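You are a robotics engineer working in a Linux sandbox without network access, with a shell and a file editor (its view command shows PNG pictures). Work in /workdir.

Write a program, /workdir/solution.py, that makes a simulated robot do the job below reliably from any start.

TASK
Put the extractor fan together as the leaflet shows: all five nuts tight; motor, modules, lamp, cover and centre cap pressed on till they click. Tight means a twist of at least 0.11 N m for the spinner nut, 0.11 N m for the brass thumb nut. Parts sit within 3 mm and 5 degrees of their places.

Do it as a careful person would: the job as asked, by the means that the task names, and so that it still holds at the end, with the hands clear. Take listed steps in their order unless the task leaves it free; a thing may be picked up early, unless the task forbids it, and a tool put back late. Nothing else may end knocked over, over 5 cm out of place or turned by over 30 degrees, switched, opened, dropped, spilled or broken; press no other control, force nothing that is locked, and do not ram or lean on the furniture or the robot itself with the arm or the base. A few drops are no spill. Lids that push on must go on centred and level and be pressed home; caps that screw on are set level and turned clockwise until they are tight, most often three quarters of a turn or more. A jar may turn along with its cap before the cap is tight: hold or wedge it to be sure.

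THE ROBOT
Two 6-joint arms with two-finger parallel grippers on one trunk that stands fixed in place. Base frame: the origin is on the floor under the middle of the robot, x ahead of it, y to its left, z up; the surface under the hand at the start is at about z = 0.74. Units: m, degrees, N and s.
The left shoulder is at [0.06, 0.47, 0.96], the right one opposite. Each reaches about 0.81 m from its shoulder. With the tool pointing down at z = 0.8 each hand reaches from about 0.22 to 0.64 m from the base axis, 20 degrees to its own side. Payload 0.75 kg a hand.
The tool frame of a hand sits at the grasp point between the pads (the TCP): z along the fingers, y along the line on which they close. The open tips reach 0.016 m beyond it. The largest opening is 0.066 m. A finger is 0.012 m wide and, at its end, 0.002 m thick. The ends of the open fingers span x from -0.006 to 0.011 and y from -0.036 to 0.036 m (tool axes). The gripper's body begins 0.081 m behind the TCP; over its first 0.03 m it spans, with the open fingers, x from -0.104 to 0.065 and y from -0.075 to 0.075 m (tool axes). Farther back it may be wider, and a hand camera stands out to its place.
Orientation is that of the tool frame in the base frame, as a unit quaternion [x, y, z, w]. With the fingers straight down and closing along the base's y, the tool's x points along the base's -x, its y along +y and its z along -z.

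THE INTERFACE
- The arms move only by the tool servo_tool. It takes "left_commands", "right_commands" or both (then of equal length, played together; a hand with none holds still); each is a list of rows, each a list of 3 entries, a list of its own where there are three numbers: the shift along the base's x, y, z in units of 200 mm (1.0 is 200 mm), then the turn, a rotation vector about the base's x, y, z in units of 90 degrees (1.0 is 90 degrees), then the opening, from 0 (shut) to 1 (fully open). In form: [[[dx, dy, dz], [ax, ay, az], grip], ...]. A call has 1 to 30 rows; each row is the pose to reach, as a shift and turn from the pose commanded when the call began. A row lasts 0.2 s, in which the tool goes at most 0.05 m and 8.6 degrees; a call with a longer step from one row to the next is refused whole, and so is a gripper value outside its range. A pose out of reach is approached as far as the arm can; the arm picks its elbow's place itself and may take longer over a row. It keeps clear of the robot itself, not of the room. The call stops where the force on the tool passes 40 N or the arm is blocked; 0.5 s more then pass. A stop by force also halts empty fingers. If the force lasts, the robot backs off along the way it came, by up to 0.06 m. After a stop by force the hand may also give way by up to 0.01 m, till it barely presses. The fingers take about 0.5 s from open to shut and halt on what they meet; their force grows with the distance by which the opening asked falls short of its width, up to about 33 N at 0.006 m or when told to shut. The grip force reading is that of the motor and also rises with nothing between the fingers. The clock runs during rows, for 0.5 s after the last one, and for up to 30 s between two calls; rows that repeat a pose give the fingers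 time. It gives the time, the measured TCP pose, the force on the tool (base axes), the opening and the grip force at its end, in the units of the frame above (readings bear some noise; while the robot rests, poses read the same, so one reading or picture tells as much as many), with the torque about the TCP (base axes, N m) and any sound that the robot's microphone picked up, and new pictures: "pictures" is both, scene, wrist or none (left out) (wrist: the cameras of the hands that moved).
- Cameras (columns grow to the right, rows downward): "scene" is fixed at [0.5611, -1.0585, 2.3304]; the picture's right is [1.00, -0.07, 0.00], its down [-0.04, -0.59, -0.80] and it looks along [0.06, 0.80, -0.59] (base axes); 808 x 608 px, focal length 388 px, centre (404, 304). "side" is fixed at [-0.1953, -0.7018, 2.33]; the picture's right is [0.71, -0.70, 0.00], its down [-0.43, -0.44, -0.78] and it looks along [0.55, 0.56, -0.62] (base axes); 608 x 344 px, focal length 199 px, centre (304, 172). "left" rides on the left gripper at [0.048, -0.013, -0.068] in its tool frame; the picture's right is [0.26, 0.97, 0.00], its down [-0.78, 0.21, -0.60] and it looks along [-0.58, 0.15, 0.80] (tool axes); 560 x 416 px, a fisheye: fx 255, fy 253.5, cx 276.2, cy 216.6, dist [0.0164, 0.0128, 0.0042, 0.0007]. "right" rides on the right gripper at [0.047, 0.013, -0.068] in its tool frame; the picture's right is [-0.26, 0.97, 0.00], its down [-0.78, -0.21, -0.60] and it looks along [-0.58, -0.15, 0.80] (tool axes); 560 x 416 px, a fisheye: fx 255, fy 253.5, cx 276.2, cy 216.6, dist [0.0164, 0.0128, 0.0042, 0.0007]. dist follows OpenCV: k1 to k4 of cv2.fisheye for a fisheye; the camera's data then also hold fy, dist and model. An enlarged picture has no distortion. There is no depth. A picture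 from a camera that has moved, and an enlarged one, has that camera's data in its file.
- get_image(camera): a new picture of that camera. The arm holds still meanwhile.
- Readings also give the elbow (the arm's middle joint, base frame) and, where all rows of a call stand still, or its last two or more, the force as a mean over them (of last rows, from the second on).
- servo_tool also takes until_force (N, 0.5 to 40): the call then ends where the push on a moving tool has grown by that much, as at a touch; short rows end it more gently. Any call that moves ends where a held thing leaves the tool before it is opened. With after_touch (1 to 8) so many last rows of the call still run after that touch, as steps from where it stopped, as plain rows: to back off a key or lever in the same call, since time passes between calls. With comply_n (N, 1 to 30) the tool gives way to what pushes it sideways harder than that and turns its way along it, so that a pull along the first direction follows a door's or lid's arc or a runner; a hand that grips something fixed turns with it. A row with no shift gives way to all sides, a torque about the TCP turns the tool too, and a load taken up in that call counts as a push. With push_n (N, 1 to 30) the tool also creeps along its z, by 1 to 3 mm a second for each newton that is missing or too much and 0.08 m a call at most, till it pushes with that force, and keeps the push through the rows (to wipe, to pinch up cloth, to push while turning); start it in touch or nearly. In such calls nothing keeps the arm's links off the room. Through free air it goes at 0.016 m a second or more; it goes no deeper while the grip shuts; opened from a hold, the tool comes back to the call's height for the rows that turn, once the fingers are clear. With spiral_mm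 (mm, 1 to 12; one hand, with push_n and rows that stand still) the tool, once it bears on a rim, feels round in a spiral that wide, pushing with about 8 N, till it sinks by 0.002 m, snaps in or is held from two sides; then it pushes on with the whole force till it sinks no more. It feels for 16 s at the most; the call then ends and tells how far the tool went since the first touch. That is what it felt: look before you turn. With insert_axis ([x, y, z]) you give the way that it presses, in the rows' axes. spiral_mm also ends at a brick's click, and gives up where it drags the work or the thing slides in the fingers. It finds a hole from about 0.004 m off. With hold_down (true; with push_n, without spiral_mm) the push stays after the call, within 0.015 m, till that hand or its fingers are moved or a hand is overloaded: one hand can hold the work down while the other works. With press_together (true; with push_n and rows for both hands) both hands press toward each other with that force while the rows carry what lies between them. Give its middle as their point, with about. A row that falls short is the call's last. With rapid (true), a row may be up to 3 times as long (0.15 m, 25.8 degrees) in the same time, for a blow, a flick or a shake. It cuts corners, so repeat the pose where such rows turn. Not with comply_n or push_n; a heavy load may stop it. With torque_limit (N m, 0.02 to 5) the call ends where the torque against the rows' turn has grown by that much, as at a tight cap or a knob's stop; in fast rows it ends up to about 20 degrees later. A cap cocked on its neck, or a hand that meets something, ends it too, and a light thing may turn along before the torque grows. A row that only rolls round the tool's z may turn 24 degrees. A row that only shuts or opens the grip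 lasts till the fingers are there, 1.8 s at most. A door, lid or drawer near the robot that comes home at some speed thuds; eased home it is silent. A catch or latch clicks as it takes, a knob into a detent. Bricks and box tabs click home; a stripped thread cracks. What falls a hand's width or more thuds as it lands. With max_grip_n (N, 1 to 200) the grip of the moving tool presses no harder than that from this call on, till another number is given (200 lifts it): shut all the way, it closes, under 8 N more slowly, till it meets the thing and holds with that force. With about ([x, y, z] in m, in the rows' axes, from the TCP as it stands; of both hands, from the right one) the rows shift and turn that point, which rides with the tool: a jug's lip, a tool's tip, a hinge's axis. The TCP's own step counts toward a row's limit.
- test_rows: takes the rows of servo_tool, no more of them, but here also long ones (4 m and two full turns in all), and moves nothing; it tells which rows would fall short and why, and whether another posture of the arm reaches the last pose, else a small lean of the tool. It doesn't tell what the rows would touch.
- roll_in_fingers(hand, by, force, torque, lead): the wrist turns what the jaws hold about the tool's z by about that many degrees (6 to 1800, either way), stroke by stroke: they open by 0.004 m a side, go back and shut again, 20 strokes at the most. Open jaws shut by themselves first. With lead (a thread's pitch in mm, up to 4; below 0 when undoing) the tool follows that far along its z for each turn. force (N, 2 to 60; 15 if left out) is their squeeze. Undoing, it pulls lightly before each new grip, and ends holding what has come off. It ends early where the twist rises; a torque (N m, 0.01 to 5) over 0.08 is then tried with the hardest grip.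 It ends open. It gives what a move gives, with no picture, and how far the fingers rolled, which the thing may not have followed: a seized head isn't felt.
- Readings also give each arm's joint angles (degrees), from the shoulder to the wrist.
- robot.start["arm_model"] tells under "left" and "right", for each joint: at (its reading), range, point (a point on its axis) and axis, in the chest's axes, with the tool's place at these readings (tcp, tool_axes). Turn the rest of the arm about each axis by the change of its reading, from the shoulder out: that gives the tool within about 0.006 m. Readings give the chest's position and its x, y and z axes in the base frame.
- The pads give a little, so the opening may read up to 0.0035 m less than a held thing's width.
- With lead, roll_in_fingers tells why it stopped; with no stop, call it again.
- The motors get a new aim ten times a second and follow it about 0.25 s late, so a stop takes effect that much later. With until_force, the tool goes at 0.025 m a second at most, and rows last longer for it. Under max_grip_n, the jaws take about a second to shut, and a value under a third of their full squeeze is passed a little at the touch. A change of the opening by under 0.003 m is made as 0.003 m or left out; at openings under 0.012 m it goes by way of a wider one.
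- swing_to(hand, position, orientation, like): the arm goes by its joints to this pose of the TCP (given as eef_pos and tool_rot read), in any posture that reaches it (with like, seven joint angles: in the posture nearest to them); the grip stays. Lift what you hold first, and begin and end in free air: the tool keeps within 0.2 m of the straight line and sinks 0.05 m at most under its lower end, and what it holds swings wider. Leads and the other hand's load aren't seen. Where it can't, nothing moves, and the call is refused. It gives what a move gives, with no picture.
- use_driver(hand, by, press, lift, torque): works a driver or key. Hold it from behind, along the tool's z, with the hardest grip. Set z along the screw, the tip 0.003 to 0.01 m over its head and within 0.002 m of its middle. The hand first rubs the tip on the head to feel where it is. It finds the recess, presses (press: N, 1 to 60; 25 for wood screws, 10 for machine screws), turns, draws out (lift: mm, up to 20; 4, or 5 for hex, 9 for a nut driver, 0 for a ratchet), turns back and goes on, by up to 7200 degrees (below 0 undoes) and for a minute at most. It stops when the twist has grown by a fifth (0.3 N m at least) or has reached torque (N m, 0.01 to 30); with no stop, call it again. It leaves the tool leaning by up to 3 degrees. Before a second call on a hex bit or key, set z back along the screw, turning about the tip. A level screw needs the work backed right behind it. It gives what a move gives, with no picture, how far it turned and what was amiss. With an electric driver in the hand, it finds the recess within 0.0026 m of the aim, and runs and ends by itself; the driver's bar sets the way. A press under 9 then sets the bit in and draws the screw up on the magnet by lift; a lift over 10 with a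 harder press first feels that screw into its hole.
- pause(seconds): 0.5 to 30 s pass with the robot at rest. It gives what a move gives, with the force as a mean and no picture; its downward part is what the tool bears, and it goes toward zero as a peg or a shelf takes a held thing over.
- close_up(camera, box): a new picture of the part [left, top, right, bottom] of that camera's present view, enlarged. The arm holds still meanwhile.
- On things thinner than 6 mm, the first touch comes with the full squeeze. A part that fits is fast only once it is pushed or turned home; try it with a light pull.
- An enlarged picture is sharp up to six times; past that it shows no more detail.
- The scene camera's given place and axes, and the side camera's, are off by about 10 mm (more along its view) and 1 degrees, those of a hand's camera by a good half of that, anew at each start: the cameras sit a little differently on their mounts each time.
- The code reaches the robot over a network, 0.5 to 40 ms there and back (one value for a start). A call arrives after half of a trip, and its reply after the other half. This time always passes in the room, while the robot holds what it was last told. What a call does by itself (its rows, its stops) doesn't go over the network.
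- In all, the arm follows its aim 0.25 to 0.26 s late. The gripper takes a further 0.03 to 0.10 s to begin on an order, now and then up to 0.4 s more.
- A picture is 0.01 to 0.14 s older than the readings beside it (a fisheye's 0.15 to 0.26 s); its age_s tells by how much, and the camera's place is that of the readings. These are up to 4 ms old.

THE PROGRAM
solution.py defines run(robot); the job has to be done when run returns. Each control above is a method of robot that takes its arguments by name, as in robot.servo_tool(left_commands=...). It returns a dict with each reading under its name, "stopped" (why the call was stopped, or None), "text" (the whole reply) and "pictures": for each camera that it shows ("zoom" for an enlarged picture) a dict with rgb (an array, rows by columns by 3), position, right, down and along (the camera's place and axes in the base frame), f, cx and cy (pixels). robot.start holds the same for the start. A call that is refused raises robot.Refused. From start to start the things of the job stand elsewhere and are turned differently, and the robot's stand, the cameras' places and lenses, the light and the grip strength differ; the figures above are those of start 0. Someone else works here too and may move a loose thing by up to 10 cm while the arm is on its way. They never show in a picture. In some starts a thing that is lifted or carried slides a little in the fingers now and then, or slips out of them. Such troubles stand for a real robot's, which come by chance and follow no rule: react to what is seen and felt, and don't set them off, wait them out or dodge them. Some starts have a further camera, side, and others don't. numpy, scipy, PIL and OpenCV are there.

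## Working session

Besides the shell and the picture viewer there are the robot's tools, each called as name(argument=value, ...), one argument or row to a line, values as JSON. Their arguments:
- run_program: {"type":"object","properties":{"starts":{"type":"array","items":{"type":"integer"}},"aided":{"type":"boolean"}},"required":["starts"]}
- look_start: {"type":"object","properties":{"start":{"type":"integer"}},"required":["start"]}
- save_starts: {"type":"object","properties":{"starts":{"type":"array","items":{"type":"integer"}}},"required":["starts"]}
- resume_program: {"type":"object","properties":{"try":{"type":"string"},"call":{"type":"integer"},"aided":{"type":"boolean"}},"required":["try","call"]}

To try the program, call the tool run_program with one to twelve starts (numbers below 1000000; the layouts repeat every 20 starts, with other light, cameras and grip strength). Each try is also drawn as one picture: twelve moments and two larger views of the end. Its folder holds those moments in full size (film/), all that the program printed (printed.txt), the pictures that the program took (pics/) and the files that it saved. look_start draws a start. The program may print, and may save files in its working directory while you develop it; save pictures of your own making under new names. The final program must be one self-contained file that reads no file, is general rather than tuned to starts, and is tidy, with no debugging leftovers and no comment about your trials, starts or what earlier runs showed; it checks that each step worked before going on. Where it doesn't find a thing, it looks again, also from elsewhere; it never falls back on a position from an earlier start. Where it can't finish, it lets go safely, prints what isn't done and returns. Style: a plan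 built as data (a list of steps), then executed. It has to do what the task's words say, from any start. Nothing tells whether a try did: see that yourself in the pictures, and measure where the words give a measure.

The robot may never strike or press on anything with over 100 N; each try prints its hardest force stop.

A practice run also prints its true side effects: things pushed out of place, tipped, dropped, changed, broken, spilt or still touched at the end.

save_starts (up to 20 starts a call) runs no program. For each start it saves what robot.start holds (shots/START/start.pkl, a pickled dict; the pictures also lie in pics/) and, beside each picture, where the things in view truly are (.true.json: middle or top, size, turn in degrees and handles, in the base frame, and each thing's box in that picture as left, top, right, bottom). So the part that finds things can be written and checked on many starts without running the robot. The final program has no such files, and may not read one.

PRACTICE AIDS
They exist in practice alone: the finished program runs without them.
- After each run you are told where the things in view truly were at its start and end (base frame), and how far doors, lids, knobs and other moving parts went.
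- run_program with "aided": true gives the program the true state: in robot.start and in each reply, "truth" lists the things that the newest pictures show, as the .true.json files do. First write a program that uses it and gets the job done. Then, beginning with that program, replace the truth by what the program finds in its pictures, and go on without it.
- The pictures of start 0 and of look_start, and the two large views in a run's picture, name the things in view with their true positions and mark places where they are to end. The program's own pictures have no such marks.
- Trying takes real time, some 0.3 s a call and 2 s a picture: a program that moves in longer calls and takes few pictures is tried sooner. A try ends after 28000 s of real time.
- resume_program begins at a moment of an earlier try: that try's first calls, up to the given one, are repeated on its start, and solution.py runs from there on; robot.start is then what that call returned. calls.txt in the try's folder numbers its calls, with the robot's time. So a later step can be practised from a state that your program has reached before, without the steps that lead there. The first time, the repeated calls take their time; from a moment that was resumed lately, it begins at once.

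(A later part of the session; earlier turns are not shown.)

```bash
cd /workdir; cat src/s5_motion.py src/s5b_find.py
```

```text
# ------------------------------------------------------------------------------ free movement

class Terrain:
    """A height map of the things on the table and of the robot's own deck."""

    CORNER, CELL, CELLS = np.array([100.0, -860.0]), 2.0, (440, 860)

    def __init__(self, things):
        heights = np.full(self.CELLS, TABLE, np.float32)
        heights[:int((DECK_FRONT - self.CORNER[0]) / self.CELL)] = DECK_TOP
        for shape, pose in things:
            points = apply(pose, shape.skin)
            gapless = np.full(self.CELLS, TABLE, np.float32)
            np.maximum.at(gapless, self._cells(points), points[:, 2])
            size = int(np.ceil(shape.spacing / self.CELL)) | 1
            heights = np.maximum(heights, cv2.morphologyEx(gapless, cv2.MORPH_CLOSE, np.ones((size, size))))
        self.heights = heights
        self.near = cv2.dilate(heights, cv2.getStructuringElement(cv2.MORPH_ELLIPSE, (3, 3)))
        self.far = cv2.dilate(heights, cv2.getStructuringElement(cv2.MORPH_ELLIPSE, (13, 13)))

    def _cells(self, points):
        cells = ((points[..., :2] - self.CORNER) / self.CELL).astype(int)
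        return np.clip(cells[..., 0], 0, self.CELLS[0] - 1), np.clip(cells[..., 1], 0, self.CELLS[1] - 1)

    def height(self, points):
        return self.heights[self._cells(points)]

    def level_spots(self, points, radius):
        """Which points have nothing but level table or mat within radius."""
        kernel = cv2.getStructuringElement(cv2.MORPH_ELLIPSE, (int(2 * radius / self.CELL) | 1,) * 2)
        high, low = (filter_(self.heights, kernel)[self._cells(points)] for filter_ in (cv2.dilate, cv2.erode))
        return (high - low < 1.5) & (high < TABLE + BOARD_THICKNESS + 0.6)

    def gap(self, poses, points, wide=False):
        """For each pose, how far its lowest point stays above what is under or close beside it."""
        points = apply(poses, points)
        return (points[..., 2] - (self.far if wide else self.near)[self._cells(points)]).min(-1)

    def room(self, poses, opening, wide=False):
        """For each tool pose, the gap under the hand."""
        fingers, body = hand_points(round(opening))
        return np.minimum(self.gap(poses, fingers, wide), self.gap(poses, body, True) - 4)


@lru_cache(maxsize=None)
def hand_points(opening):
    """Points on the fingers and on the rest of the hand, in the tool frame."""
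    fingers, body = Shape(5.0), Shape(19.0)
    for side in (-1, 1):
        fingers.block(finger_wedge(opening, side))
        body.box((-12, 12), side * (opening / 2 + np.array([12, 26])), (-81, -40))
    body.box((35, 62), (-30, 30), (-81, -66))
    body.box((-100, 62), (-72, 72), (-111, -81))
    wrist = Shape(45.0)
    wrist.box((-85, 70), (-60, 60), (-250, -111))
    return np.unique(fingers.skin.round(1), axis=0), np.unique(np.r_[body.skin, wrist.skin].round(1), axis=0)


def route(arm, goal, terrain, margin=14.0):
    """The lowest way to a tool pose that goes up, across and down clear of the terrain, as joint angles."""
    start = arm.tool()
    for level in min(start[2, 3], goal[2, 3]) + np.arange(0, 320, 12):
        above = [move(z=max(0, level - pose[2, 3])) @ pose for pose in (start, goal)]
        first, last = arm.solve(np.array(above))
        samples = np.linspace(first, last, int(np.abs(last - first).max() / (1.5 * DEG)) + 2)
        poses = arm.tool(samples)
        gaps = terrain.room(poses, max(arm.grip, arm.width()), wide=True)
        if arm.load:
            part, held = arm.load
            gaps = np.minimum(gaps, terrain.gap(poses @ held, part.kind.hull, wide=True))
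        if gaps.min() < margin or np.isinf(strain(last)):
            continue
        pace = np.maximum(length(np.diff(poses[:, :3, 3], axis=0)) / 36,
                          length(to_vector(inverse(poses[:-1]) @ poses[1:])[:, 3:]) / (6.5 * DEG))
        legs = [np.linspace(first, last, int(pace.max() * len(pace)) + 2)[1:]]
        if above[0][2, 3] > start[2, 3] + 1:
            legs.insert(0, np.r_[arm.straight(start, above[0], 22), [first]])
        if above[1][2, 3] > goal[2, 3] + 1:
            legs.append(np.r_[[last], arm.straight(above[1], goal, 22)])
        return np.concatenate(legs)
    return None


def travel(arm, goal, terrain):
    path = route(arm, goal, terrain)
    if path is None:
        raise Trouble(f"the {arm.name} hand has no free way")
    arm.follow(path)


def effort(arm, poses):
    """The cost of going to each of the tool poses: an awkward posture and a long way both count."""
    joints = arm.solve(poses)
    return strain(joints) + np.abs(joints - arm.joints()) @ [0.2, 0.2, 0.2, 0.2, 0.2, 0.12]


def viewpoints(arm, point, distance, bearings, slants, rolls):
    """Tool poses that show a point clear of the fingers, from the given bearings and slants off the vertical."""
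    sight = move(*arm.mount()[:3, 3]) @ turn("y", -15 * DEG) @ turn("x", -4 * DEG * arm.side)
    bearing, slant, roll = lattice(bearings, slants, rolls).T
    eyes = move(*point) @ turn("z", bearing) @ turn("y", slant) @ turn("z", roll - bearing) @ move(z=distance)
    return eyes @ DOWN @ inverse(sight)


def go_to_best(arm, poses, costs, terrain, margin=14.0):
    """Travels to the cheapest of the tool poses that is free and can be reached."""
    costs = costs + effort(arm, poses)
    order = np.argsort(costs)[:np.isfinite(costs).sum()]
    for batch in np.array_split(order, len(order) // 60 + 1):
        for index in batch[terrain.room(poses[batch], max(arm.grip, arm.width()), wide=True) > margin][:4]:
            if route(arm, poses[index], terrain) is not None:
                return travel(arm, poses[index], terrain)
    raise Trouble(f"the {arm.name} hand cannot get there")


def go_to_view(arm, terrain, point, distance, bearing=0.0, slant=20.0, roll=None):
    """Takes the camera to a distance from a point, near a bearing off the shoulder's, a slant and a roll (degrees)."""
    home = np.arctan2(*(arm.shoulder[:3, 3] - point)[1::-1])
    bearings, slants = np.arange(-45, 46, 15), np.arange(-15, 31, 5)
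    rolls = np.arange(-180, 180, 30) if roll is None else roll + np.arange(-45, 46, 15)
    poses = viewpoints(arm, point, distance, home + (bearing + bearings) * DEG, (slant + slants) * DEG,
                       home + np.pi + rolls * DEG)
    costs = np.square(lattice(bearings, slants, 0 * rolls if roll is None else rolls - roll) / [30, 15, 40]).sum(1)
    go_to_best(arm, poses, costs, terrain)


def park(arm, terrain):
    poses = arm.shoulder @ move(220, -30 * arm.side, 30) @ turn("z", np.arange(-90, 91, 30) * DEG) @ DOWN
    if length(arm.tool()[:3, 3] - poses[0, :3, 3]) > 60:
        go_to_best(arm, poses, 0.0, terrain)


# -------------------------------------------------------------------------------- calibration

ERROR_SPREAD = np.r_[[1.5 * DEG] * 6, [4.0] * 3, [0.15 * DEG] * 3, [6.0] * 3, [0.6 * DEG] * 3]


def whitener(match, millimetres, degrees):
    """Scales a match's pose error to units of its spread, allowing for what the pictures cannot tell."""
    floor = np.diag(np.square([millimetres] * 3 + [degrees * DEG] * 3))
    return np.linalg.cholesky(inverse(inverse(match.information + 1e-4 * np.eye(6)) + floor)).T


def calibrate(arm, finger_sights, housing_sights, housing=None):
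    """Fits the arm's errors to matches in its camera's frame. Returns the housing's pose and each sight's misfit."""
    joints = np.array([angles for angles, _ in housing_sights]).reshape(-1, 6)
    matches = finger_sights + [match for _, match in housing_sights]
    seen = inverse(np.array([match.pose for match in matches]))
    scales = np.array([whitener(match, 0.3, 0.3) for match in finger_sights]
                      + [whitener(match, 0.15, 0.06) for _, match in housing_sights])

    def housing_pose(values):
        return move(values[18], values[19], TABLE) @ turn("z", values[20])

    def misfits(values):
        mount = arm.mount(values[:18])
        expected = [inverse(mount)] * len(finger_sights)
        if len(joints):
            expected += list(inverse(arm.tool(joints, values[:18]) @ mount) @ housing_pose(values))
        return (scales @ to_vector(seen @ np.array(expected))[..., None])[..., 0]

    spreads = np.r_[ERROR_SPREAD, (1e3, 1e3, 1e3) if housing is None else (0.5, 0.5, 0.2 * DEG)]
    if housing is None:
        housing = arm.tool(joints[-1]) @ arm.mount() @ matches[-1].pose if len(joints) else np.eye(4)
    centre = np.r_[np.zeros(18), housing[:2, 3], heading(housing)]
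    values = np.r_[arm.errors, centre[18:]]
    for tolerance in (1e3, 1e3, 30, 10, 5, 5):
        misfit = misfits(values)
        weight = 1 / np.sqrt(1 + np.square(length(misfit) / tolerance))[:, None]
        jacobian = np.array([((misfits(values + step) - misfit) * weight).ravel() for step in 1e-5 * np.eye(21)]).T / 1e-5
        values = values - np.linalg.solve(jacobian.T @ jacobian + np.diag(spreads ** -2.0),
                                          jacobian.T @ (misfit * weight).ravel() + (values - centre) / spreads ** 2)
    arm.errors = values[:18]
    return housing_pose(values), length(misfits(values))[len(finger_sights):]


def in_camera(view, match):
    return Match(inverse(view.pose) @ match.pose, match.score, match.information)


def sight_fingers(arm, opening, reach):
    """Where the camera sees its own fingers, or None."""
    arm.set_grip(opening, rest=3)
    tool = arm.tool()
    view = arm.look(tool[:3, 3], 62)
    view.screens = []
    shape = fingers_shape(round(arm.width()))
    offsets = lattice(*[spread(-reach, reach, 2.0)] * 3)
    poses = [sweep(view, shape, [tool], part, 2.0, 1)[0] for part in np.array_split(offsets, 6)]
    match = max((fit([view], shape, pose, 3.0, (pose, [9, 9, 9] + [0.02] * 3)) for pose in poses), key=lambda m: m.score)
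    return in_camera(view, match) if match.score > 0.3 else None


HOUSING_SEEN = 0.48
FLAT = np.array([50, 50, 0.07, 0.0007, 0.0007, 1])


def search_housing(view, shape, centre, radius):
    """Looks for the housing at any heading within radius of a point of the table."""
    found = []
    for x, y, _ in disc(radius, 90.0):
        poses = move(centre[0] + x, centre[1] + y, TABLE) @ turn("z", around(45))
        found += sweep(view, shape, poses, disc(66, 6.0), 6.0, 2, samples=150)
    rough = sorted((fit([view], shape, pose, 8.0) for pose in found), key=lambda match: -match.score)
    poses = [match.pose @ turn("z", angle) for match in rough[:2] for angle in (0, -0.05, 0.05)]
    poses += [rough[0].pose @ move(DUCT_X) @ turn("z", angle) @ move(-DUCT_X) for angle in around(4)[1:]]
    return best_fit([view], shape, poses, 8.0)


def refind_housing(view, shape, pose, radius, prior=None):
    """Fits the housing where it is expected, then within radius of there."""
    match = fit([view], shape, pose, 4.0, prior)
    if match.score < HOUSING_SEEN + 0.05:
        poses = pose @ turn("z", np.arange(-8, 9, 2) * DEG)
        found = sweep(view, shape, poses, disc(radius, 2.5, (-6, 0, 6)), 2.5, 4, 200, screened=True)
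        match = max(match, best_fit([view], shape, found, 5.0, prior), key=lambda found: found.score)
    return jiggle([view], shape, match, 3.5, HOUSING_SEEN, prior)


def search_flat(view, shape, centre, radius, headings):
    """Looks for a large thing that stands flat on the table."""
    poses = move(centre[0], centre[1], TABLE) @ turn("z", headings)
    found = sweep(view, shape, poses, disc(radius, 9.0), 9.0, 6, samples=200, peaks=2)
    return max((fit([view], shape, pose, 14.0, (pose, FLAT)) for pose in found), key=lambda match: match.score)


# ------------------------------------------------------------------------------ finding parts

def resting_poses(kind, point, terrain):
    """The ways in which a part may rest with its middle over a point or lean on a step there, in groups."""
    rim = compass(24)
    under, near, far = (terrain.height(point + rim * radius) for radius in (1, 7, min(kind.radius, 45) + 5))
    spins = turn("z", np.arange(0, 360 / kind.symmetry, np.clip(600 / kind.radius, 6, 12)) * DEG if kind.symmetry else [0])
    faces = turn("z", [0, np.pi / 2] if kind.symmetry == 2 else [0])
    attitudes = {UPRIGHT: spins, LYING: products(turn("z", around(24)), turn("x", LYING) @ faces),
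                 UPSIDE_DOWN: turn("x", np.pi) @ spins}
    levels = [np.median(under)] + [level for level in (near.min(), near.max()) if abs(level - np.median(under)) > 5]
    groups = [(attitudes[rest], level) for rest in kind.rests for level in levels]
    if 5 < np.ptp(far) < 15:
        x, y, _ = (far - far.mean()) @ rim
        uphill = turn("z", np.arctan2(y, x))
        leans = np.array([0.4, 0.75]) * min(np.arctan2(12, kind.radius), 45 * DEG)
        groups.append((products(uphill @ turn("y", -leans) @ inverse(uphill), spins), far.min()))
    groups = [(poses @ move(z=-kind.waist), level) for poses, level in groups]
    return [move(point[0], point[1], level - apply(poses, kind.hull)[..., 2].min(1)) @ poses for poses, level in groups]


def tidied(kind, pose):
    """A measured pose with a slight lean taken out and, for a round part, with its x axis level."""
    axis = pose[:3, 2]
    rest = min(kind.rests, key=lambda rest: abs(lean(pose) - rest))
    tidy = from_vector(np.r_[0, 0, 0, unit([-axis[1], axis[0], 0]) * (rest - lean(pose))])
    if abs(lean(pose) - rest) < min(6 * DEG, 1.5 / kind.radius):
        pose = move(*kind.middle(pose)) @ tidy @ move(*-kind.middle(pose)) @ pose
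    if not kind.symmetry:
        across = pose[2, :2] if length(pose[2, :2]) > 1e-3 else pose[1, :2]
        pose = pose @ turn("z", np.arctan2(-across[0], across[1]))
    return pose


def mark_evidence(view, kind, pose):
    """From 1 where the ring on a part's end shows, to -1 where it should but does not; 0 where one cannot tell."""
    radius, z, tolerance = kind.mark
    centre = pose @ move(z=z)
    facing = unit((inverse(centre) @ view.pose)[:3, 3])[2] * np.sign(z - kind.waist)
    rings = [apply(centre, compass(32) * (radius + share * tolerance)) for share in (-1, 1, 3)]
    shown = view.shows(rings[1])
    if facing < 0.3 or tolerance * view.scale(centre[:3, 3]) < 1.2 or shown.mean() < 0.6:
        return 0.0
    across, beside = np.median(length(np.diff([view.sample(view.lab, ring[shown]) for ring in rings], axis=0)), axis=1)
    return np.clip((across - 1.3 * beside - 3) / 2.5, -1, 1) * min(1, (facing - 0.3) / 0.2)


def rate(view, kind, match, whole=True):
    """Weighs a match's score by the part's paint and mark, by what is out of sight and by how likely its lean is."""
    eye = (inverse(match.pose) @ view.pose)[:3, 3]
    score = match.score * (1.0 if lean(match.pose) < 50 * DEG else 0.93)
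    if kind.mark:
        score *= 1 + 0.3 * (mark_evidence(view, kind, match.pose) - max(mark_evidence(view, kind, kind.flipped(match.pose)), 0))
    for index, (points, (paint, _, _, needed)) in enumerate(zip(kind.patches, kind.coats)):
        facing = points[~kind.shape.hides(points, eye)]
        facing = apply(match.pose, facing * [0.9, 0.9, 1])
        shown = facing[view.shows(facing)]
        if index == 0 and whole:
            score *= np.sqrt(len(shown) / max(len(facing), 1))
        if len(shown) > 0.1 * len(points):
            score *= 0.2 + 0.8 * min(1, view.painted(paint, shown).mean() / needed)
    return Match(match.pose, score, match.information)


def examine(view, kind, groups, radius, expected=None):
    """The best match of a part within radius of the poses; each group of them gets its chance.

    With an expected pose the best match is shaken and turned over, and the end that was up is taken as the likelier.
    """
    def fitted(pose, reach):
        return rate(view, kind, fit([view], kind.shape, pose, reach, (pose, [25, 25, 2, 0.06, 0.06, 1], move(*kind.middle(pose)))))

    def worth(match):
        return match.score * (1.12 if expected is not None and match.pose[:3, 2] @ expected[:3, 2] > 0.7 else 1)

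    step = np.clip(kind.radius / 8, 1.3, 3.0)
    found = []
    for poses in groups:
        found += sweep(view, kind.shape, poses, disc(radius, step), step, 3, 70, 2 if len(poses) < 3 else 1, screened=True)
    found += [kind.flipped(pose) for pose in found if abs(lean(pose) - LYING) < 0.1]
    best = max((fitted(pose, 1.5 * step) for pose in found), key=worth)
    if expected is not None:
        best = max([best] + [fitted(move(*offset) @ best.pose, step) for offset in np.r_[np.eye(3), -np.eye(3)] * step], key=worth)
        if UPSIDE_DOWN in kind.rests:
            best = max(best, fitted(kind.flipped(best.pose), 1.0), key=worth)
    return best


def spot(view, kinds, terrain, zone):
    """Candidates for the kinds of parts in a zone (x and y range), from patches of their paint: (kind, match) pairs."""
    cell = 2.5
    xs, ys = (np.arange(low, high, cell) for low, high in zone)
    points = lattice(xs, ys, [0.0])
    points[:, 2] = terrain.height(points)
    shown = view.shows(points + [0, 0, 10]) & (length(points - view.pose[:3, 3]) < 480)
    candidates = []
    for kind in kinds:
        patch = np.zeros(len(points), np.float32)
        patch[shown] = view.painted(kind.coats[0][0], points[shown] + [0, 0, min(0.7 * kind.height, 28)])
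        size = min(kind.radius, 50) / cell
        narrow, wide = (cv2.GaussianBlur(patch.reshape(len(xs), len(ys)), (0, 0), share * size) for share in (0.55, 1.3))
        blobs = (narrow - 0.7 * wide).ravel()
        for _ in range(5 if kind is NUT else 3):
            if blobs.max() < 0.25 * kind.coats[0][3]:
                break
            point = points[blobs.argmax()]
            blobs[length(points - point) < 1.5 * kind.radius] = 0
            candidates.append((kind, examine(view, kind, resting_poses(kind, point, terrain), 8 + 0.35 * kind.radius)))
    return candidates
```

```bash
cd /workdir; cat src/s6_bench.py src/s7_hands.py
```

```text
# ------------------------------------------------------------------------------------- bench

@dataclass(eq=False)
class Part:
    kind: Kind
    pose: np.ndarray = None     # where it was last seen or held
    lost: bool = True
    seat: np.ndarray = None     # its pose in the housing's frame once it has been let go there
    done: bool = False
    mishaps: tuple = ()         # tool poses from which taking it has failed


PART_SURE, PART_SEEN, PART_THERE = 0.56, 0.36, 0.3
CALIBRATION_VIEWS = ((260, 0, 25, 0), (230, 50, 35, -50), (230, -50, 35, 60), (200, 0, 12, 100), (300, 0, 45, -20),
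                     (220, 0, 15, -100))


class Bench:
    """The table as the robot knows it, and the looking that keeps this up to date."""

    def __init__(self, robot, kinds):
        self.link = Link(robot)
        self.arms = [Arm(self.link, name) for name in ("left", "right")]
        self.housing = None
        self.leaflet = (ROOM_FOR_LEAFLET, move(z=TABLE))
        self.boards = {}
        self.parts = [Part(kind) for kind in kinds]
        self.decoys = []        # kinds and places at which a close look found nothing

    def holder(self, part):
        return next((arm for arm in self.arms if arm.load and arm.load[0] is part), None)

    def loose(self):
        return [part for part in self.parts if not part.lost and part.seat is None and not self.holder(part)]

    def front(self):
        """The x up to which the table is known to reach."""
        return min(pose[0, 3] for pose in self.boards.values()) - 170

    def assembly(self, without=None):
        """The shape of the housing with what has been put on it."""
        shape = Shape(HOUSING.spacing)
        shape.add(HOUSING, np.eye(4), edged=True)
        for part in self.parts:
            if part.seat is not None and part is not without:
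                shape.add(part.kind.shape, part.seat, edged=part.kind in (GRILLE, COVER))
        return shape

    def things(self, without=None):
        """Shapes and poses of what stands on the table, without a part or the HOUSING."""
        things = [self.leaflet] + [(BOARD, on_table(pose)) for pose in self.boards.values()]
        things += [(part.kind.shape, part.pose) for part in self.loose() if part is not without]
        if self.housing is not None and without is not HOUSING:
            things.append((self.assembly(without), on_table(self.housing)))
        return things

    def terrain(self, without=None):
        return Terrain(self.things(without))

    def high_terrain(self):
        """The terrain with room for things that may be anywhere."""
        return Terrain(self.things() + [(ROOM_FOR_PARTS, move(z=TABLE))])

    def use(self, arm):
        """Gets the other arm out of the way."""
        park(self.arms[arm is self.arms[0]], self.high_terrain())
        return arm

    def nearest_arm(self, point):
        return min(self.arms, key=lambda arm: length(arm.shoulder[:3, 3] - point))

    def look(self, arm, point, radius, without=None):
        """A view in which the known things, but for one, count as blocking the sight."""
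        view = arm.look(point, radius)
        view.screens += [(shape, pose) for shape, pose in self.things(without)
                         if shape not in (BOARD, ROOM_FOR_LEAFLET) and length(pose[:3, 3] - point) < radius + 260]
        if arm.load and arm.load[0] is not without:
            view.screens.append((arm.load[0].kind.shape, arm.tool() @ arm.load[1]))
        return view

    def calibrate(self, side):
        """Measures an arm's errors on its fingers and on the housing; the second arm takes on the first one's frame."""
        arm, terrain = self.use(self.arms[side]), self.high_terrain()
        fingers = {}
        for bearing, aside in ((0, 0), (25, 70), (-25, -70), (0, 0)):
            centre = np.array([440, aside, TABLE]) if self.housing is None else self.housing[:3, 3]
            go_to_view(arm, terrain, centre + [0, 0, 30], 400, bearing, 20, 0)
            for opening in (24, WIDEST):
                sight = fingers.get(opening) or sight_fingers(arm, opening, 5 if fingers else 16)
                if sight:
                    fingers[opening] = sight
                    calibrate(arm, list(fingers.values()), [])
            arm.set_grip(WIDEST, rest=0)
            sights = self._sight_housing(arm, terrain, centre, list(fingers.values())) if fingers else []
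            if len(sights) < 5:
                continue
            housing, misfits = calibrate(arm, list(fingers.values()), sights)
            if (misfits > 25).sum() > 1:
                continue
            if self.housing is not None:
                gap = inverse(self.housing) @ housing
                if length(gap[:3, 3]) < 40 and abs(heading(gap)) < 4 * DEG:
                    housing, _ = calibrate(arm, list(fingers.values()), sights, self.housing)
            self.housing = housing
            return
        raise Trouble("the housing was not seen well enough")

    @staticmethod
    def _sight_housing(arm, terrain, centre, fingers):
        """Matches the housing from several sides, calibrating along the way."""
        view = arm.look(centre + [0, 0, 30], 250)
        match = search_housing(view, HOUSING, centre, 130)
        if match.score < HOUSING_SEEN - 0.08:
            return []
        sights = [(arm.joints(), in_camera(view, match))]
        for place in CALIBRATION_VIEWS:
            housing, _ = calibrate(arm, fingers, sights)
            go_to_view(arm, terrain, housing[:3, 3] + [0, 0, 30], *place)
            view = arm.look(housing[:3, 3] + [0, 0, 30], 135)
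            match = refind_housing(view, HOUSING, housing, 25)
            if match.score < HOUSING_SEEN:
                match = search_housing(view, HOUSING, housing[:3, 3], 95)
            if match.score > HOUSING_SEEN:
                sights.append((arm.joints(), in_camera(view, match)))
        return sights

    def find_leaflet(self):
        """Finds the leaflet's stand; failing that, room is left for it all along the back of the table."""
        arm = self.use(self.arms[0])
        point = np.array([700, self.housing[1, 3] + 30, TABLE + 100])
        for bearing, roll in ((-45, 45), (-60, 0), (-30, -30)):
            go_to_view(arm, self.high_terrain(), point, 440, bearing, 50, roll)
            view = arm.look(point, 320).without_print()
            match = search_flat(view, LEAFLET, point + [30, 0, 0], 190, np.arange(-20, 21, 4) * DEG)
            if match.score > 0.4:
                self.leaflet = (LEAFLET, on_table(match.pose))
                return

    def find_board(self, side):
        """Finds the board on an arm's side, and takes its mat as the camera's measure of colour."""
        arm = self.use(self.arms[side])
        point = np.array([420, 0.8 * self.housing[1, 3] + 330 * arm.side, TABLE + BOARD_THICKNESS])
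        for bearing, slant in ((0, 10), (40, 25), (-40, 25), (90, 15)):
            go_to_view(arm, self.high_terrain(), point, 400, bearing, slant)
            view = arm.look(point, 300)
            match = search_flat(view, BOARD, point, 160, around(45, np.pi))
            if match.score > 0.33:
                self.boards[side] = match.pose
                mat = apply(match.pose, lattice(spread(-120, 120, 8), spread(-120, 120, 8), [BOARD_THICKNESS]))
                arm.neutral = arm.neutral + np.median(view.sample(view.tones(), mat[view.shows(mat)]), axis=0)
                return
        raise Trouble(f"the {arm.name} board was not found")

    def find_housing(self, arm):
        """Measures the housing again from some way off, wherever it is by now."""
        self.use(arm)
        shape, centre = self.assembly(), self.housing[:3, 3] + [0, 0, 30]
        for distance, bearing, radius in ((240, 0, 150), (330, 35, 240), (330, -35, 240), (420, 0, 320)):
            go_to_view(arm, self.high_terrain(), centre, distance, bearing, 25)
            view = self.look(arm, centre, radius, without=HOUSING)
            match = refind_housing(view, shape, self.housing, 25, (on_table(self.housing), FLAT))
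            if match.score < HOUSING_SEEN:
                match = search_housing(view, shape, centre, radius - 55)
            if match.score > HOUSING_SEEN - 0.04:
                self.housing = match.pose
                return
        raise Trouble("the housing was not found again")

    def find_parts(self):
        """Looks at one stretch of the table after another until the lost parts are found."""
        wanted = [part for part in self.parts if part.lost]
        xs, ys = np.arange(self.front() - 10, 670, 10.0), np.arange(-680, 681, 10.0)
        points = lattice(xs, ys, [TABLE + 15])
        interest = self._interest(points, wanted).astype(np.float32)
        ground, terrain = self.terrain(), self.high_terrain()
        candidates, scores, arm = [], {}, None
        for count in range(22):
            worth = cv2.GaussianBlur(interest.reshape(len(xs), len(ys)), (0, 0), 5, borderType=cv2.BORDER_CONSTANT).ravel()
            point = points[(worth * (np.where(points[:, 1] * arm.side > 0, 1, 0.2) if arm else 1)).argmax()]
            arm = self.use(self.nearest_arm(point))
            arm.grip = WIDEST
            go_to_view(arm, terrain, point, 280, (0, 40, -40)[count % 3] * (count > 7 or len(wanted) < 3), 18)
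            view = self.look(arm, point, 155)
            kinds = {part.kind for part in wanted if scores.get(part, 0) < PART_SURE + 0.1}
            zone = ((max(xs[0], point[0] - 230), point[0] + 230), (point[1] - 230, point[1] + 230))
            candidates += spot(view, sorted(kinds, key=lambda kind: kind.name), ground, zone)
            shown = view.shows(points).reshape(len(xs), len(ys)).astype(np.uint8)
            interest *= 1 - 0.9 * cv2.erode(shown, np.ones((5, 5))).ravel()
            interest *= 1 - 0.5 * np.exp(-np.square(length(points - point) / 50))
            scores = self._assign(wanted, candidates)
            if min(scores.values()) > max(PART_SURE - 0.02 * max(count - 3 - len(wanted) // 2, 0), PART_SEEN):
                break
        for part in wanted:
            part.lost = scores[part] < PART_SEEN

    def _interest(self, points, wanted):
        """How likely it is that a wanted part lies at each point."""
        interest = np.full(len(points), 0.01)
        for part in wanted:
            if part.pose is not None:
                interest += np.exp(-0.5 * np.square(length(points[:, :2] - part.pose[:2, 3]) / 75))
        for board in self.boards.values():
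            beyond = (np.abs(apply(inverse(board), points)[:, :2]) - [135, 150]).max(1)
            interest += np.clip((75 - beyond) / 40, 0, 1) * (1 if any(part.pose is None for part in wanted) else 0.03)
        return interest

    def _assign(self, wanted, candidates):
        """Gives each wanted part the best candidate that overlaps nothing surer; returns the scores."""
        def worth(entry):
            kind, middle = entry[0], entry[0].middle(entry[1].pose)
            on_housing = (np.abs(inverse(self.housing) @ np.r_[middle, 1])[:2] < [108, 80]).all()
            misled = sum(other is kind and length(middle - place) < 15 for other, place in self.decoys)
            return entry[1].score * (0.75 if on_housing else 1) * 0.75 ** misled

        taken = [(part.kind, part.pose) for part in self.loose()]
        scores = dict.fromkeys(wanted, 0.0)
        for kind, match in sorted(candidates, key=worth, reverse=True):
            part = next((part for part in wanted if part.kind is kind and not scores[part]), None)
            apart = all(length((kind.middle(match.pose) - other.middle(pose))[:2]) > 0.85 * (kind.core + other.core)
                        for other, pose in taken)
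            if part and apart and worth((kind, match)) >= PART_SEEN:
                scores[part], part.pose = worth((kind, match)), tidied(kind, match.pose)
                taken.append((kind, match.pose))
        return scores

    def measure_loose(self, arm, part):
        """Measures a loose part from close by; it is lost if it is not there."""
        kind, middle = part.kind, part.kind.middle(part.pose)
        view = self.look(arm, middle, kind.radius + 24, without=part)
        match = examine(view, kind, [part.pose[None]] + resting_poses(kind, middle, self.terrain(part)), 15, part.pose)
        if match.score < PART_THERE:
            part.lost = True
            self.decoys.append((kind, middle))
        else:
            part.pose = tidied(kind, match.pose)

    def view_end(self, part):
        """Looks at a lying part from its nearer end, to tell which end is its top."""
        middle = part.kind.middle(part.pose)
        arm = self.use(self.nearest_arm(middle))
        bearing = np.arctan2(*part.pose[1::-1, 2]) - np.arctan2(*(arm.shoulder[:3, 3] - middle)[1::-1])
        arm.grip = WIDEST
        go_to_view(arm, self.terrain(), middle, 135, wrapped(bearing, np.pi) / DEG, 50)
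        self.measure_loose(arm, part)

    def measure_held(self, arm):
        """Measures the part in the fingers, and the housing under it; tells whether the housing was where expected."""
        part, held = arm.load
        kind, tool = part.kind, arm.tool()
        view = self.look(arm, (tool @ held)[:3, 3], max(65, kind.radius + 15), without=HOUSING)
        view.screens.pop()
        poses = tool @ PAD @ turn("y", np.arange(-14, 15, 7) * DEG) @ inverse(PAD) @ held
        offsets = lattice(spread(-8, 8, 0.8), [-0.8, 0, 0.8], spread(-8, 8, 0.8)) @ tool[:3, :3].T
        found = sweep(view, kind.shape, poses, offsets, 0.8, 8, peaks=3, screened=True)
        matches = [fit([view], kind.shape, pose, 1.5, (pose, [2, 2, 2, 0.03, 0.03, 0.05])) for pose in [tool @ held] + found]
        match = max(matches, key=lambda match: match.score + 0.03 * (match is matches[0]))
        if match.score > 0.3:
            arm.load = (part, inverse(tool) @ match.pose)
        view.screens.append((kind.shape, tool @ arm.load[1]))
        return self.measure_housing(view)

    def measure_housing(self, view, without=None):
        """Measures the housing close to where it was; tells whether it was there."""
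        match = refind_housing(view, self.assembly(without), self.housing, 12, (on_table(self.housing), FLAT))
        if match.score > HOUSING_SEEN - 0.08:
            self.housing = match.pose
        return match.score > HOUSING_SEEN - 0.08

    def measure_seated(self, arm, part, reach):
        """The pose in the housing's frame of a part that is up to reach above its seat, or None if it is not there."""
        kind = part.kind
        view = self.look(arm, kind.middle(self.housing @ part.seat), max(65, kind.radius + 15), without=HOUSING)
        view.screens.append((kind.shape, self.housing @ part.seat))
        if not self.measure_housing(view, part):
            raise Trouble("the housing is not where it was")
        view.screens[-1] = (self.assembly(part), self.housing)
        poses = self.housing @ part.seat @ turn("z", around(12, 72 * DEG) if kind is IMPELLER else [0])
        found = sweep(view, kind.shape, poses, disc(1, 1, np.arange(-2, reach + 2)), 1.0, 3, peaks=3, screened=True)
        match = max((rate(view, kind, fit([view], kind.shape, pose, 2.0, (pose, [0.2, 0.2, 9, 0.02, 0.02, 1])), False)
                     for pose in [poses[0]] + found), key=lambda match: match.score)
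        return inverse(self.housing) @ match.pose if match.score > PART_SEEN else None


# ------------------------------------------------------------------------------------- grasps

PAD = move(z=FINGERTIP - 3)
STANDOFF = 38.0
GAP_TO_TAKE, GAP_TO_LET_GO = 14.0, 9.0


@dataclass
class Grasps:
    """Ways to hold a kind of part: tool poses in its frame, with what tells them apart."""
    poses: np.ndarray
    widths: np.ndarray
    pitches: np.ndarray     # of the tool, off the part's axis
    lifts: np.ndarray       # how much less deep than usual the part sits between the fingers


@lru_cache(maxsize=None)
def grasps_of(kind):
    """Holds on the sides at several pitches and, for a part that may lie, holds on its two ends."""
    if kind in (SENSOR, TIMER, COVER):
        sides = [(90 * DEG + k * np.pi / 2, kind.widths[k % 2]) for k in range(4) if kind.widths[k % 2]]
    else:
        sides = [(angle, kind.widths[0]) for angle in around(20)]
    pitches = [10, 20, 28] + [36, 44, 52, 70, 90, 110] * (LYING in kind.rests) + [128, 136, 144, 170] * (UPSIDE_DOWN in kind.rests)
    rows = lattice(np.arange(len(sides)), np.r_[0, pitches, np.negative(pitches)] * DEG, [0, 2], [0])
    if LYING in kind.rests and kind.height < 40:
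        rows = np.r_[rows, lattice(np.arange(len(sides)), [LYING], [0], [-90 * DEG, 90 * DEG])]
    side, pitch, lift, roll = rows.T
    azimuth, width = np.array(sides)[side.astype(int)].T
    height = np.where(np.abs(pitch) < 30 * DEG, kind.tips + 3, np.where(roll, kind.height / 2, kind.waist))
    pad = inverse(PAD @ move(np.where(pitch == 0, 1.0, 2.5), 0, lift))
    poses = move(z=height) @ turn("z", azimuth) @ turn("y", pitch) @ turn("z", roll) @ DOWN @ pad
    return Grasps(poses, np.where(roll, kind.height, width), pitch, lift)


def hand_costs(arm, poses, openings, terrain, least=0.3):
    """How awkward it is to put the open hand at each pose; infinite where it cannot go or would touch something."""
    costs = np.where(lean(DOWN @ poses) < 58 * DEG, strain(arm.solve(poses)), np.inf)
    for way_in in (poses @ move(z=-STANDOFF), move(z=60) @ poses):
        costs += 0.3 * strain(arm.solve(way_in))
    openings = np.minimum(np.broadcast_to(openings, costs.shape), WIDEST)
    for opening in np.unique(openings):
        some = np.flatnonzero(np.isfinite(costs) & (openings == opening))
        for batch in np.array_split(some, len(some) // 400 + 1):
            fingers, body = hand_points(round(opening))
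            tight, loose = terrain.gap(poses[batch], fingers), terrain.gap(poses[batch], body, True)
            costs[batch] += np.where((tight < least) | (loose < 3), np.inf, np.clip(1 - loose / 20, 0, 1))
            costs[batch] += np.clip(-terrain.gap(poses[batch], fingers, True) / 10, 0, 0.6)
    return costs


def reach_costs(arm, points):
    """How awkward it is to work at points with the fingers straight down."""
    offset = points - arm.shoulder[:3, 3]
    poses = move(*np.moveaxis(points, -1, 0)) @ turn("z", np.arctan2(offset[..., 1], offset[..., 0])) @ DOWN @ inverse(PAD)
    far = 0.3 * np.square(np.clip(length(offset[..., :2]) / 100 - 4.8, 0, None))
    return strain(arm.solve(poses)) + 0.3 * strain(arm.solve(move(z=65) @ poses)) + far


# ------------------------------------------------------------------------------ fine movement

def miss(arm, goal, tip):
    """Shift and turn, in the base's axes, that a point of the hand lacks from where a tool pose would put it."""
    now, wanted = arm.tool() @ tip, goal @ tip
    return np.r_[wanted[:3, 3] - now[:3, 3], to_vector(wanted @ inverse(now))[3:]]


def glide(arm, goal, step=12.0):
    """Moves the hand along a straight line."""
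    arm.follow(arm.straight(arm.tool(), goal, step), rest=1)


def settle(arm, goal, tip, sideways, above):
    """Lowers a point of the hand to within the given distances beside and above its place; tells if that worked."""
    for _ in range(9):
        error = miss(arm, goal, tip)
        if length(error[:2]) < sideways and error[2] > -above:
            return True
        if error[2] > 0.5:
            return False
        error[2] = min(0.55 * (error[2] + 0.4 * above), -0.3)
        arm.nudge(error, tip)
    return False


def centre(arm, goal, sideways):
    """Takes out small misses of the fingertips from a tool pose."""
    for _ in range(5):
        error = miss(arm, goal, PAD)
        if error[2] > 2:
            glide(arm, move(z=2) @ goal)
        elif length(error[:2]) > sideways or error[2] < -1.2:
            arm.nudge(np.r_[0.8 * error[:2], min(0.55 * error[2], 0), 0.5 * error[3:5], 0], PAD)
        else:
            return


def descend(arm, goal, tip, force, step):
    """Lowers a point of the hand along the vertical through its place, until the force is met or it is 4 mm past it."""
    for _ in range(25):
        error = miss(arm, goal, tip)
        if arm.push() > force or error[2] > 4:
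            return
        drift = error[:2] * np.clip(1 - 0.5 / max(length(error[:2]), 1e-3), 0, 1)
        arm.nudge(np.r_[0.6 * drift, -np.clip(-error[2] / 2, 2.0, step), 0.4 * error[3:]], tip)


def approach(arm, goal, width):
    """Goes from a short way off to a tool pose, with the fingers open around something of that width."""
    arm.grip = min(width + GAP_TO_TAKE, WIDEST)
    waypoints = [arm.tool(), goal @ move(z=-26), goal @ move(z=-7)]
    arm.follow(np.concatenate([arm.straight(start, end, 10.0) for start, end in zip(waypoints, waypoints[1:])]), rest=1)
    settle(arm, goal, PAD, 1.2, 1.2)


def grab(arm, goal, width):
    approach(arm, goal, width)
    arm.set_grip(0, rest=3)
    if not grips(arm, width):
        let_go(arm, width)
        raise Trouble(f"the {arm.name} hand missed its hold")


def grips(arm, width):
    return -4.5 < arm.width() - width < 2.5


def let_go(arm, width):
    """Opens the fingers a little with the hand at rest, and draws them back."""
    arm.load = None
    opening = max(width, arm.width()) + GAP_TO_LET_GO
    if arm.push() > 15:
        arm.relax()
    arm.grip = min(opening, WIDEST)
    arm.relax()
    glide(arm, arm.tool() @ move(z=-45))
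```

```bash
cd /workdir; sed -n 1,290p src/s8_fitter.py
```

```text
# ------------------------------------------------------------------------------------ fitting

@dataclass
class Thread:
    pitch: float
    span: float         # how far above its seat the nut takes the thread
    torque: float       # N m


@dataclass(eq=False)
class Fitting:
    """How one part goes on the housing."""
    kind: Kind
    seat: np.ndarray    # in the housing's frame
    entry: float        # how far above its seat the part first meets what takes it
    clicks: bool = False
    thread: Thread = None
    hover: float = 22.0

    def inside(self):
        """The height above the seat below which the part has surely found its way in."""
        return self.thread.span + 1.6 if self.thread else self.entry - 2.8

    def steepest_grasp(self):
        return (21 if self.clicks or self.kind is GRILLE else 1 if self.thread else 11) * DEG


@dataclass
class Hold:
    """A planned grasp, and the pose in which the part is to be put down again if it cannot go on from there."""
    arm: Arm
    tool: np.ndarray
    width: float
    relay: np.ndarray = None


HARDEST_PRESS = 34.0
RELAY_COST, NO_HANDOVER = 1.2, 7.0
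STROKE = 160 * DEG
TORQUE_MET, SLIPPED = "the torque grew", "left the tool"


def off_plate(housings, points):
    """For each pose of the housing, how far each point lies outside its base plate."""
    return length(np.clip(np.abs(apply(inverse(housings), points)[..., :2]) - [108, 80], 0, None))


class Fitter(Bench):
    """Moves the housing and the parts."""

    def __init__(self, robot, fittings):
        super().__init__(robot, [fitting.kind for fitting in fittings])
        self.to_do = list(fittings)
        for arm in self.arms:
            arm.reset_aim()

    def _free_spots(self, terrain, radius):
        """Points on the table and on the mats with level room around them."""
        spots = lattice(np.arange(self.front() + radius - 10, 560, 20), np.arange(-560, 561, 20), [0.0])
        spots[:, 2] = terrain.height(spots)
        return spots[terrain.level_spots(spots, radius)]

    def _handover_costs(self, housings):
        """For each pose of the housing, the cost of passing a part to the other hand by way of the table."""
        spots = self._free_spots(self.terrain(HOUSING), 38)
        costs = RELAY_COST + sum(reach_costs(arm, spots) for arm in self.arms)
        spots, costs = spots[np.isfinite(costs)], costs[np.isfinite(costs)]
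        return np.where(off_plate(housings, spots) > 55, costs, NO_HANDOVER).min(1, initial=NO_HANDOVER)

    def _work_costs(self, housings, fittings):
        """For each pose of the housing, the cost of the fittings; also the part that is best for the first of them."""
        handover, total, chosen = self._handover_costs(housings), 0.0, {}
        for kind in {fitting.kind for fitting in fittings}:
            seats = np.array([fitting.seat for fitting in fittings if fitting.kind is kind])
            points = (housings @ (seats @ move(z=kind.tips + 3))[:, None])[..., :3, 3]
            reach = {arm: reach_costs(arm, points) for arm in self.arms}
            crowding = np.square(np.clip(apply(inverse(self.leaflet[1]), points)[..., 0] + 220, 0, None) / 50)
            table = {}
            for part in self.parts:
                if part.kind is kind and not part.done:
                    own = self.holder(part) or part.pose is not None and self.nearest_arm(part.pose[:3, 3])
                    costs = np.min([reach[arm] + handover * (own not in (arm, False)) for arm in self.arms], axis=0)
                    table[part] = np.minimum(costs, 20) + crowding * (self.leaflet[0] is LEAFLET)
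            orders = list(permutations(table, len(seats)))
            costs = np.array([sum(table[part][index] for index, part in enumerate(order)) for order in orders])
            total, chosen[kind] = total + costs.min(0), orders[costs[:, 0].argmin()][0]
        return total, chosen[fittings[0].kind]

    def bring_housing(self, count=None):
        """Slides the housing to where the arms reach the seats of the next fittings well."""
        for _ in range(5):
            others = self.terrain(HOUSING)
            poses, distances, way_to = self._slides(others)
            costs = self._work_costs(poses, self.to_do[:count])[0] + distances / 500 + 0.5 * (distances > 0)
            costs += 0.2 * self._work_costs(poses, self.to_do)[0] if count else 0
            for part in self.loose():
                costs += 0.6 * np.clip(1 - (off_plate(poses, part.pose[None, :3, 3])[:, 0] - part.kind.core) / 35, 0, 1)
            drag = self._plan_drag(way_to(costs.argmin()), others) if distances[costs.argmin()] else None
            if drag is None:
                return
            self._drag(*drag)

    def _room_for_housing(self, poses, terrain, margin):
        plate = lattice(spread(-108 - margin, 108 + margin, 9), spread(-80 - margin, 80 + margin, 9), [0])
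        rim = plate[(np.abs(plate[:, :2]) > [108 + margin - 1, 80 + margin - 1]).any(1)]
        free = (terrain.gap(poses, rim) > -2) & (apply(poses, rim)[..., 0].min(1) > self.front() + margin - 15)
        return free & (off_plate(poses, np.reshape([part.pose[:3, 3] for part in self.loose()], (-1, 3))) > 0).all(1)

    def _slides(self, terrain):
        """The poses that the housing can be slid to, how far off they are, and a function that gives the way to one."""
        here = on_table(self.housing)
        axes = [np.union1d(np.arange(0, low - now, -15), np.arange(0, high - now, 15)) for now, low, high in
                ((here[0, 3], min(280, here[0, 3] - 1), 520), (here[1, 3], -330, 330))] + [around(36)]
        nodes = lattice(*axes)
        poses = move(nodes[:, 0], nodes[:, 1]) @ here @ turn("z", nodes[:, 2])
        grid = np.arange(len(nodes)).reshape([len(axis) for axis in axes])
        beside = np.array([np.roll(grid, step, (0, 1, 2)).ravel() for step in lattice(*[[-1, 0, 1]] * 3) if step.any()])
        changes = nodes[beside] - nodes
        roomy, free = (self._room_for_housing(poses, terrain, margin) for margin in (12, 1))
        steps = np.hypot(length(changes[..., :2]), 110 * wrapped(changes[..., 2]))
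        steps *= np.where(free & (length(changes[..., :2]) < 25), np.where(roomy, 1, 6), np.inf)
        distances = np.where(length(nodes) == 0, 0, np.inf)
        for _ in range(45):
            distances = np.minimum(distances, (distances[beside] + steps).min(0))
        reached = np.flatnonzero(np.isfinite(distances))

        def way_to(index):
            way = [reached[index]]
            while distances[way[-1]] > 0:
                way.append(beside[(distances[beside[:, way[-1]]] + steps[:, way[-1]]).argmin(), way[-1]])
            x, y, angle = nodes[way[::-1]].T
            way = np.pad(np.repeat(np.c_[x, y, np.unwrap(angle)], 2, axis=0), ((3, 3), (0, 0)), "edge")
            x, y, angle = np.mean([way[k:len(way) - 4 + k] for k in range(5)], axis=0).T
            return move(x, y) @ here @ turn("z", angle)

        return poses[reached], distances[reached], way_to

    def _holds_on_housing(self, arm, terrain):
        """Tool poses in the housing's frame, widths and costs, for holds on the duct's wall or on the cover."""
        cover = next((part for part in self.parts if part.kind is COVER and part.seat is not None), None)
        if cover:
            poses, width = cover.seat @ grasps_of(COVER).poses, COVER.widths[0]
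        else:
            angle, side, pitch = lattice(around(18), [-90 * DEG, 90 * DEG], np.arange(-30, 31, 10) * DEG).T
            poses = move(DUCT_X, 0, 50) @ turn("z", angle) @ move(51.65) @ turn("z", side) @ turn("y", pitch) @ DOWN @ inverse(PAD)
            width = 3.5
        costs = hand_costs(arm, self.housing @ poses, width + GAP_TO_TAKE + 4, terrain)
        costs += lean(DOWN @ poses) + length(poses[:, :2, 3]) / 100
        return poses[np.isfinite(costs)], width, costs[np.isfinite(costs)]

    def _plan_drag(self, way, terrain):
        """The hold by which the housing can best be slid along a way, or along the most of it; None if there is none."""
        options = []
        for arm in self.arms:
            poses, width, costs = self._holds_on_housing(arm, self.terrain())
            for pose, cost in zip(poses, costs):
                tools = way @ pose
                joints = arm.solve(tools)
                steps = strain(joints) + 0.3 * strain(arm.solve(tools @ move(z=-50)))
                steps[1:][np.abs(np.diff(joints, axis=0)).max(1) > 20 * DEG] = np.inf
                steps[terrain.room(tools, 20, wide=True) < 8] = np.inf
                rest = np.arange(len(way))[::-1]
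                totals = cost + np.maximum.accumulate(steps) + 3 * (rest > 0) + 0.3 * rest
                if totals.argmin() > 3 and np.isfinite(totals.min()):
                    options.append((totals.min(), (arm, pose, width, way[:totals.argmin() + 1])))
        return min(options, key=lambda option: option[0])[1] if options else None

    def _drag(self, arm, hold, width, way):
        self.use(arm).grip = WIDEST
        travel(arm, self.housing @ hold @ move(z=-STANDOFF - 20), self.terrain())
        view = self.look(arm, (self.housing @ hold)[:3, 3], 110, without=HOUSING)
        if self.measure_housing(view) and length(self.housing[:3, 3] - way[0, :3, 3]) < 15:
            grab(arm, self.housing @ hold, width)
            try:
                arm.follow(arm.solve(move(z=2) @ way[1:] @ hold))
            finally:
                self.housing = on_table(arm.tool() @ inverse(hold))
                let_go(arm, width + 6)
        arm.grip = WIDEST
        self.find_housing(arm)

    def _seat_costs(self, arm, fitting, holds, widths, terrain):
        """The costs of the hand at a fitting's seat, for each heading of the part and each hold, with those seats."""
        seats = fitting.seat @ (MOTOR if fitting.kind is IMPELLER else fitting.kind).spins
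        costs = hand_costs(arm, products(self.housing @ seats, holds), np.tile(widths + GAP_TO_LET_GO, len(seats)), terrain, -1.0)
        return costs.reshape(len(seats), -1), seats

    def _plan_hold(self, part, fitting, relays):
        """The best grasp with which a part can go on, or else one with which it can be put down in a better way."""
        grasps, terrain = grasps_of(part.kind), self.terrain(part)
        tools = part.pose @ grasps.poses
        picks, options = {}, []
        for arm in self.arms:
            picks[arm] = hand_costs(arm, tools, grasps.widths + GAP_TO_TAKE, terrain) + 0.2 * grasps.lifts
            picks[arm] += 0.5 * effort(arm, tools) + np.square(lean(DOWN @ tools))
            for mishap in part.mishaps:
                picks[arm] += 2 * np.exp(-np.square(length(to_vector(inverse(mishap) @ tools) / ([40] * 3 + [0.6] * 3))))
            direct = np.flatnonzero((np.abs(grasps.pitches) < fitting.steepest_grasp()) & np.isfinite(picks[arm]))
            direct = direct[np.argsort((picks[arm] + 1.5 * np.abs(grasps.pitches))[direct])[:60]]
            if len(direct):
                costs = self._seat_costs(arm, fitting, grasps.poses[direct], grasps.widths[direct], terrain)[0].min(0)
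                costs += (picks[arm] + 1.5 * np.abs(grasps.pitches))[direct]
                options.append((costs.min(), Hold(arm, tools[direct[costs.argmin()]], grasps.widths[direct[costs.argmin()]])))
        detour = RELAY_COST + 2 + 4 * relays
        families = np.c_[grasps.pitches, grasps.lifts, grasps.widths]
        for rest in part.kind.rests:
            if min((cost for cost, _ in options), default=np.inf) < (np.inf if rest else detour):
                break
            for arm in self.arms:
                for family in np.unique(families[np.isfinite(picks[arm])], axis=0):
                    index = np.where((families == family).all(1), picks[arm], np.inf).argmin()
                    cost, relay = self._plan_relay(arm, fitting, grasps.poses[index], grasps.widths[index], rest, terrain)
                    options.append((cost + picks[arm][index] + detour, Hold(arm, tools[index], grasps.widths[index], relay)))
        cost, hold = min(options, key=lambda option: option[0], default=(np.inf, None))
        if np.isinf(cost):
            raise Trouble(f"no hand can take the {part.kind.name}")
        return hold

    def _plan_relay(self, arm, fitting, hold, width, rest, terrain):
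        """The cost and pose of the best way to put a held part down at a lean, so that it can be taken better from there.

        An upright part is to be taken from above by a hand that reaches its seat, any other one at a slant that turns it.
        """
        kind = fitting.kind
        below = np.arctan2(hold[1, 2], hold[0, 2])
        attitude = turn("y", rest) @ turn("z", (wrapped(below, np.pi / 2) if kind.symmetry else 0) - below)
        attitude = move(z=-apply(attitude, kind.hull)[:, 2].min()) @ attitude
        if lean(DOWN @ attitude @ hold) > 55 * DEG:
            return np.inf, None
        spots = self._free_spots(terrain, kind.radius + (24 if kind.radius < 40 else 8))
        middle = kind.middle(attitude)
        frames = products(move(*spots.T), turn("z", around(12)))
        poses = frames @ move(-middle[0], -middle[1]) @ attitude
        onward = frames @ move(z=middle[2] + 2) @ turn("y", 45 * DEG if rest else 0) @ turn("z", [[0], [np.pi]]) @ DOWN @ inverse(PAD)
        seat = (self.housing @ fitting.seat @ move(z=kind.tips + 3))[:3, 3]
        best = (np.inf, None)
        for taker in [arm] if rest else self.arms:
            costs = strain(taker.solve(onward)).min(0) + 0.3 * effort(arm, poses @ hold) + np.square(lean(DOWN @ attitude @ hold))
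            costs += np.repeat(reach_costs(taker, spots) + length(spots - seat) / 500, 12)
            costs += 0 if rest else min(reach_costs(taker, seat), 9)
            order = np.argsort(costs)[:min(np.isfinite(costs).sum(), 400)]
            costs = costs[order] + hand_costs(arm, poses[order] @ hold, width + GAP_TO_LET_GO, terrain)
            costs += np.min([hand_costs(taker, tools[order], kind.widths[0] + GAP_TO_TAKE, terrain) for tools in onward], axis=0)
            if len(order) and costs.min() < best[0]:
                best = (costs.min(), poses[order[costs.argmin()]])
        return best

    def _take(self, part, fitting):
        """Gets a part into a hand that can put it on, by way of the table if it must be turned or passed across."""
        looks, relays, end_known = 0, 0, False
        for _ in range(18):
            if part.lost:
                self.find_parts()
                looks, end_known = 0, False
                if part.lost:
                    raise Trouble(f"the {part.kind.name} was not found")
            if part.kind.mark and abs(lean(part.pose) - LYING) < 35 * DEG and not end_known:
                self.view_end(part)
                end_known = True
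                continue
            hold = self._plan_hold(part, fitting, relays)
            arm = self.use(hold.arm)
            away = inverse(hold.tool @ move(z=-STANDOFF)) @ arm.tool()
            try:
                if not looks or length(away[:3, 3]) > 14 or length(to_vector(away)[3:]) > (12 if looks < 3 else 25) * DEG:
                    arm.grip, looks = WIDEST, looks + 1
                    travel(arm, hold.tool @ move(z=-STANDOFF), self.terrain())
                    self.measure_loose(arm, part)
                    continue
                grab(arm, hold.tool, hold.width)
            except Trouble:
                part.mishaps += (hold.tool,)
                raise
            x, _, z = (inverse(arm.tool()) @ hold.tool @ PAD)[:3, 3] - PAD[:3, 3]
            arm.load = (part, move(x, 0, z) @ inverse(hold.tool) @ part.pose)
            if hold.relay is None:
                return arm
            self._put_down(arm, hold.relay)
            looks, relays, end_known = 0, relays + 1, True
        raise Trouble(f"the {part.kind.name} could not be taken")

    def _carry(self, arm, goal):
        """Takes the held part to a tool pose."""
        width = arm.width()
        travel(arm, goal, self.terrain())
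        if arm.width() < width - 4:
            raise Trouble(f"the {arm.load[0].kind.name} slipped out")

    def _put_down(self, arm, pose):
        part, held = arm.load
```

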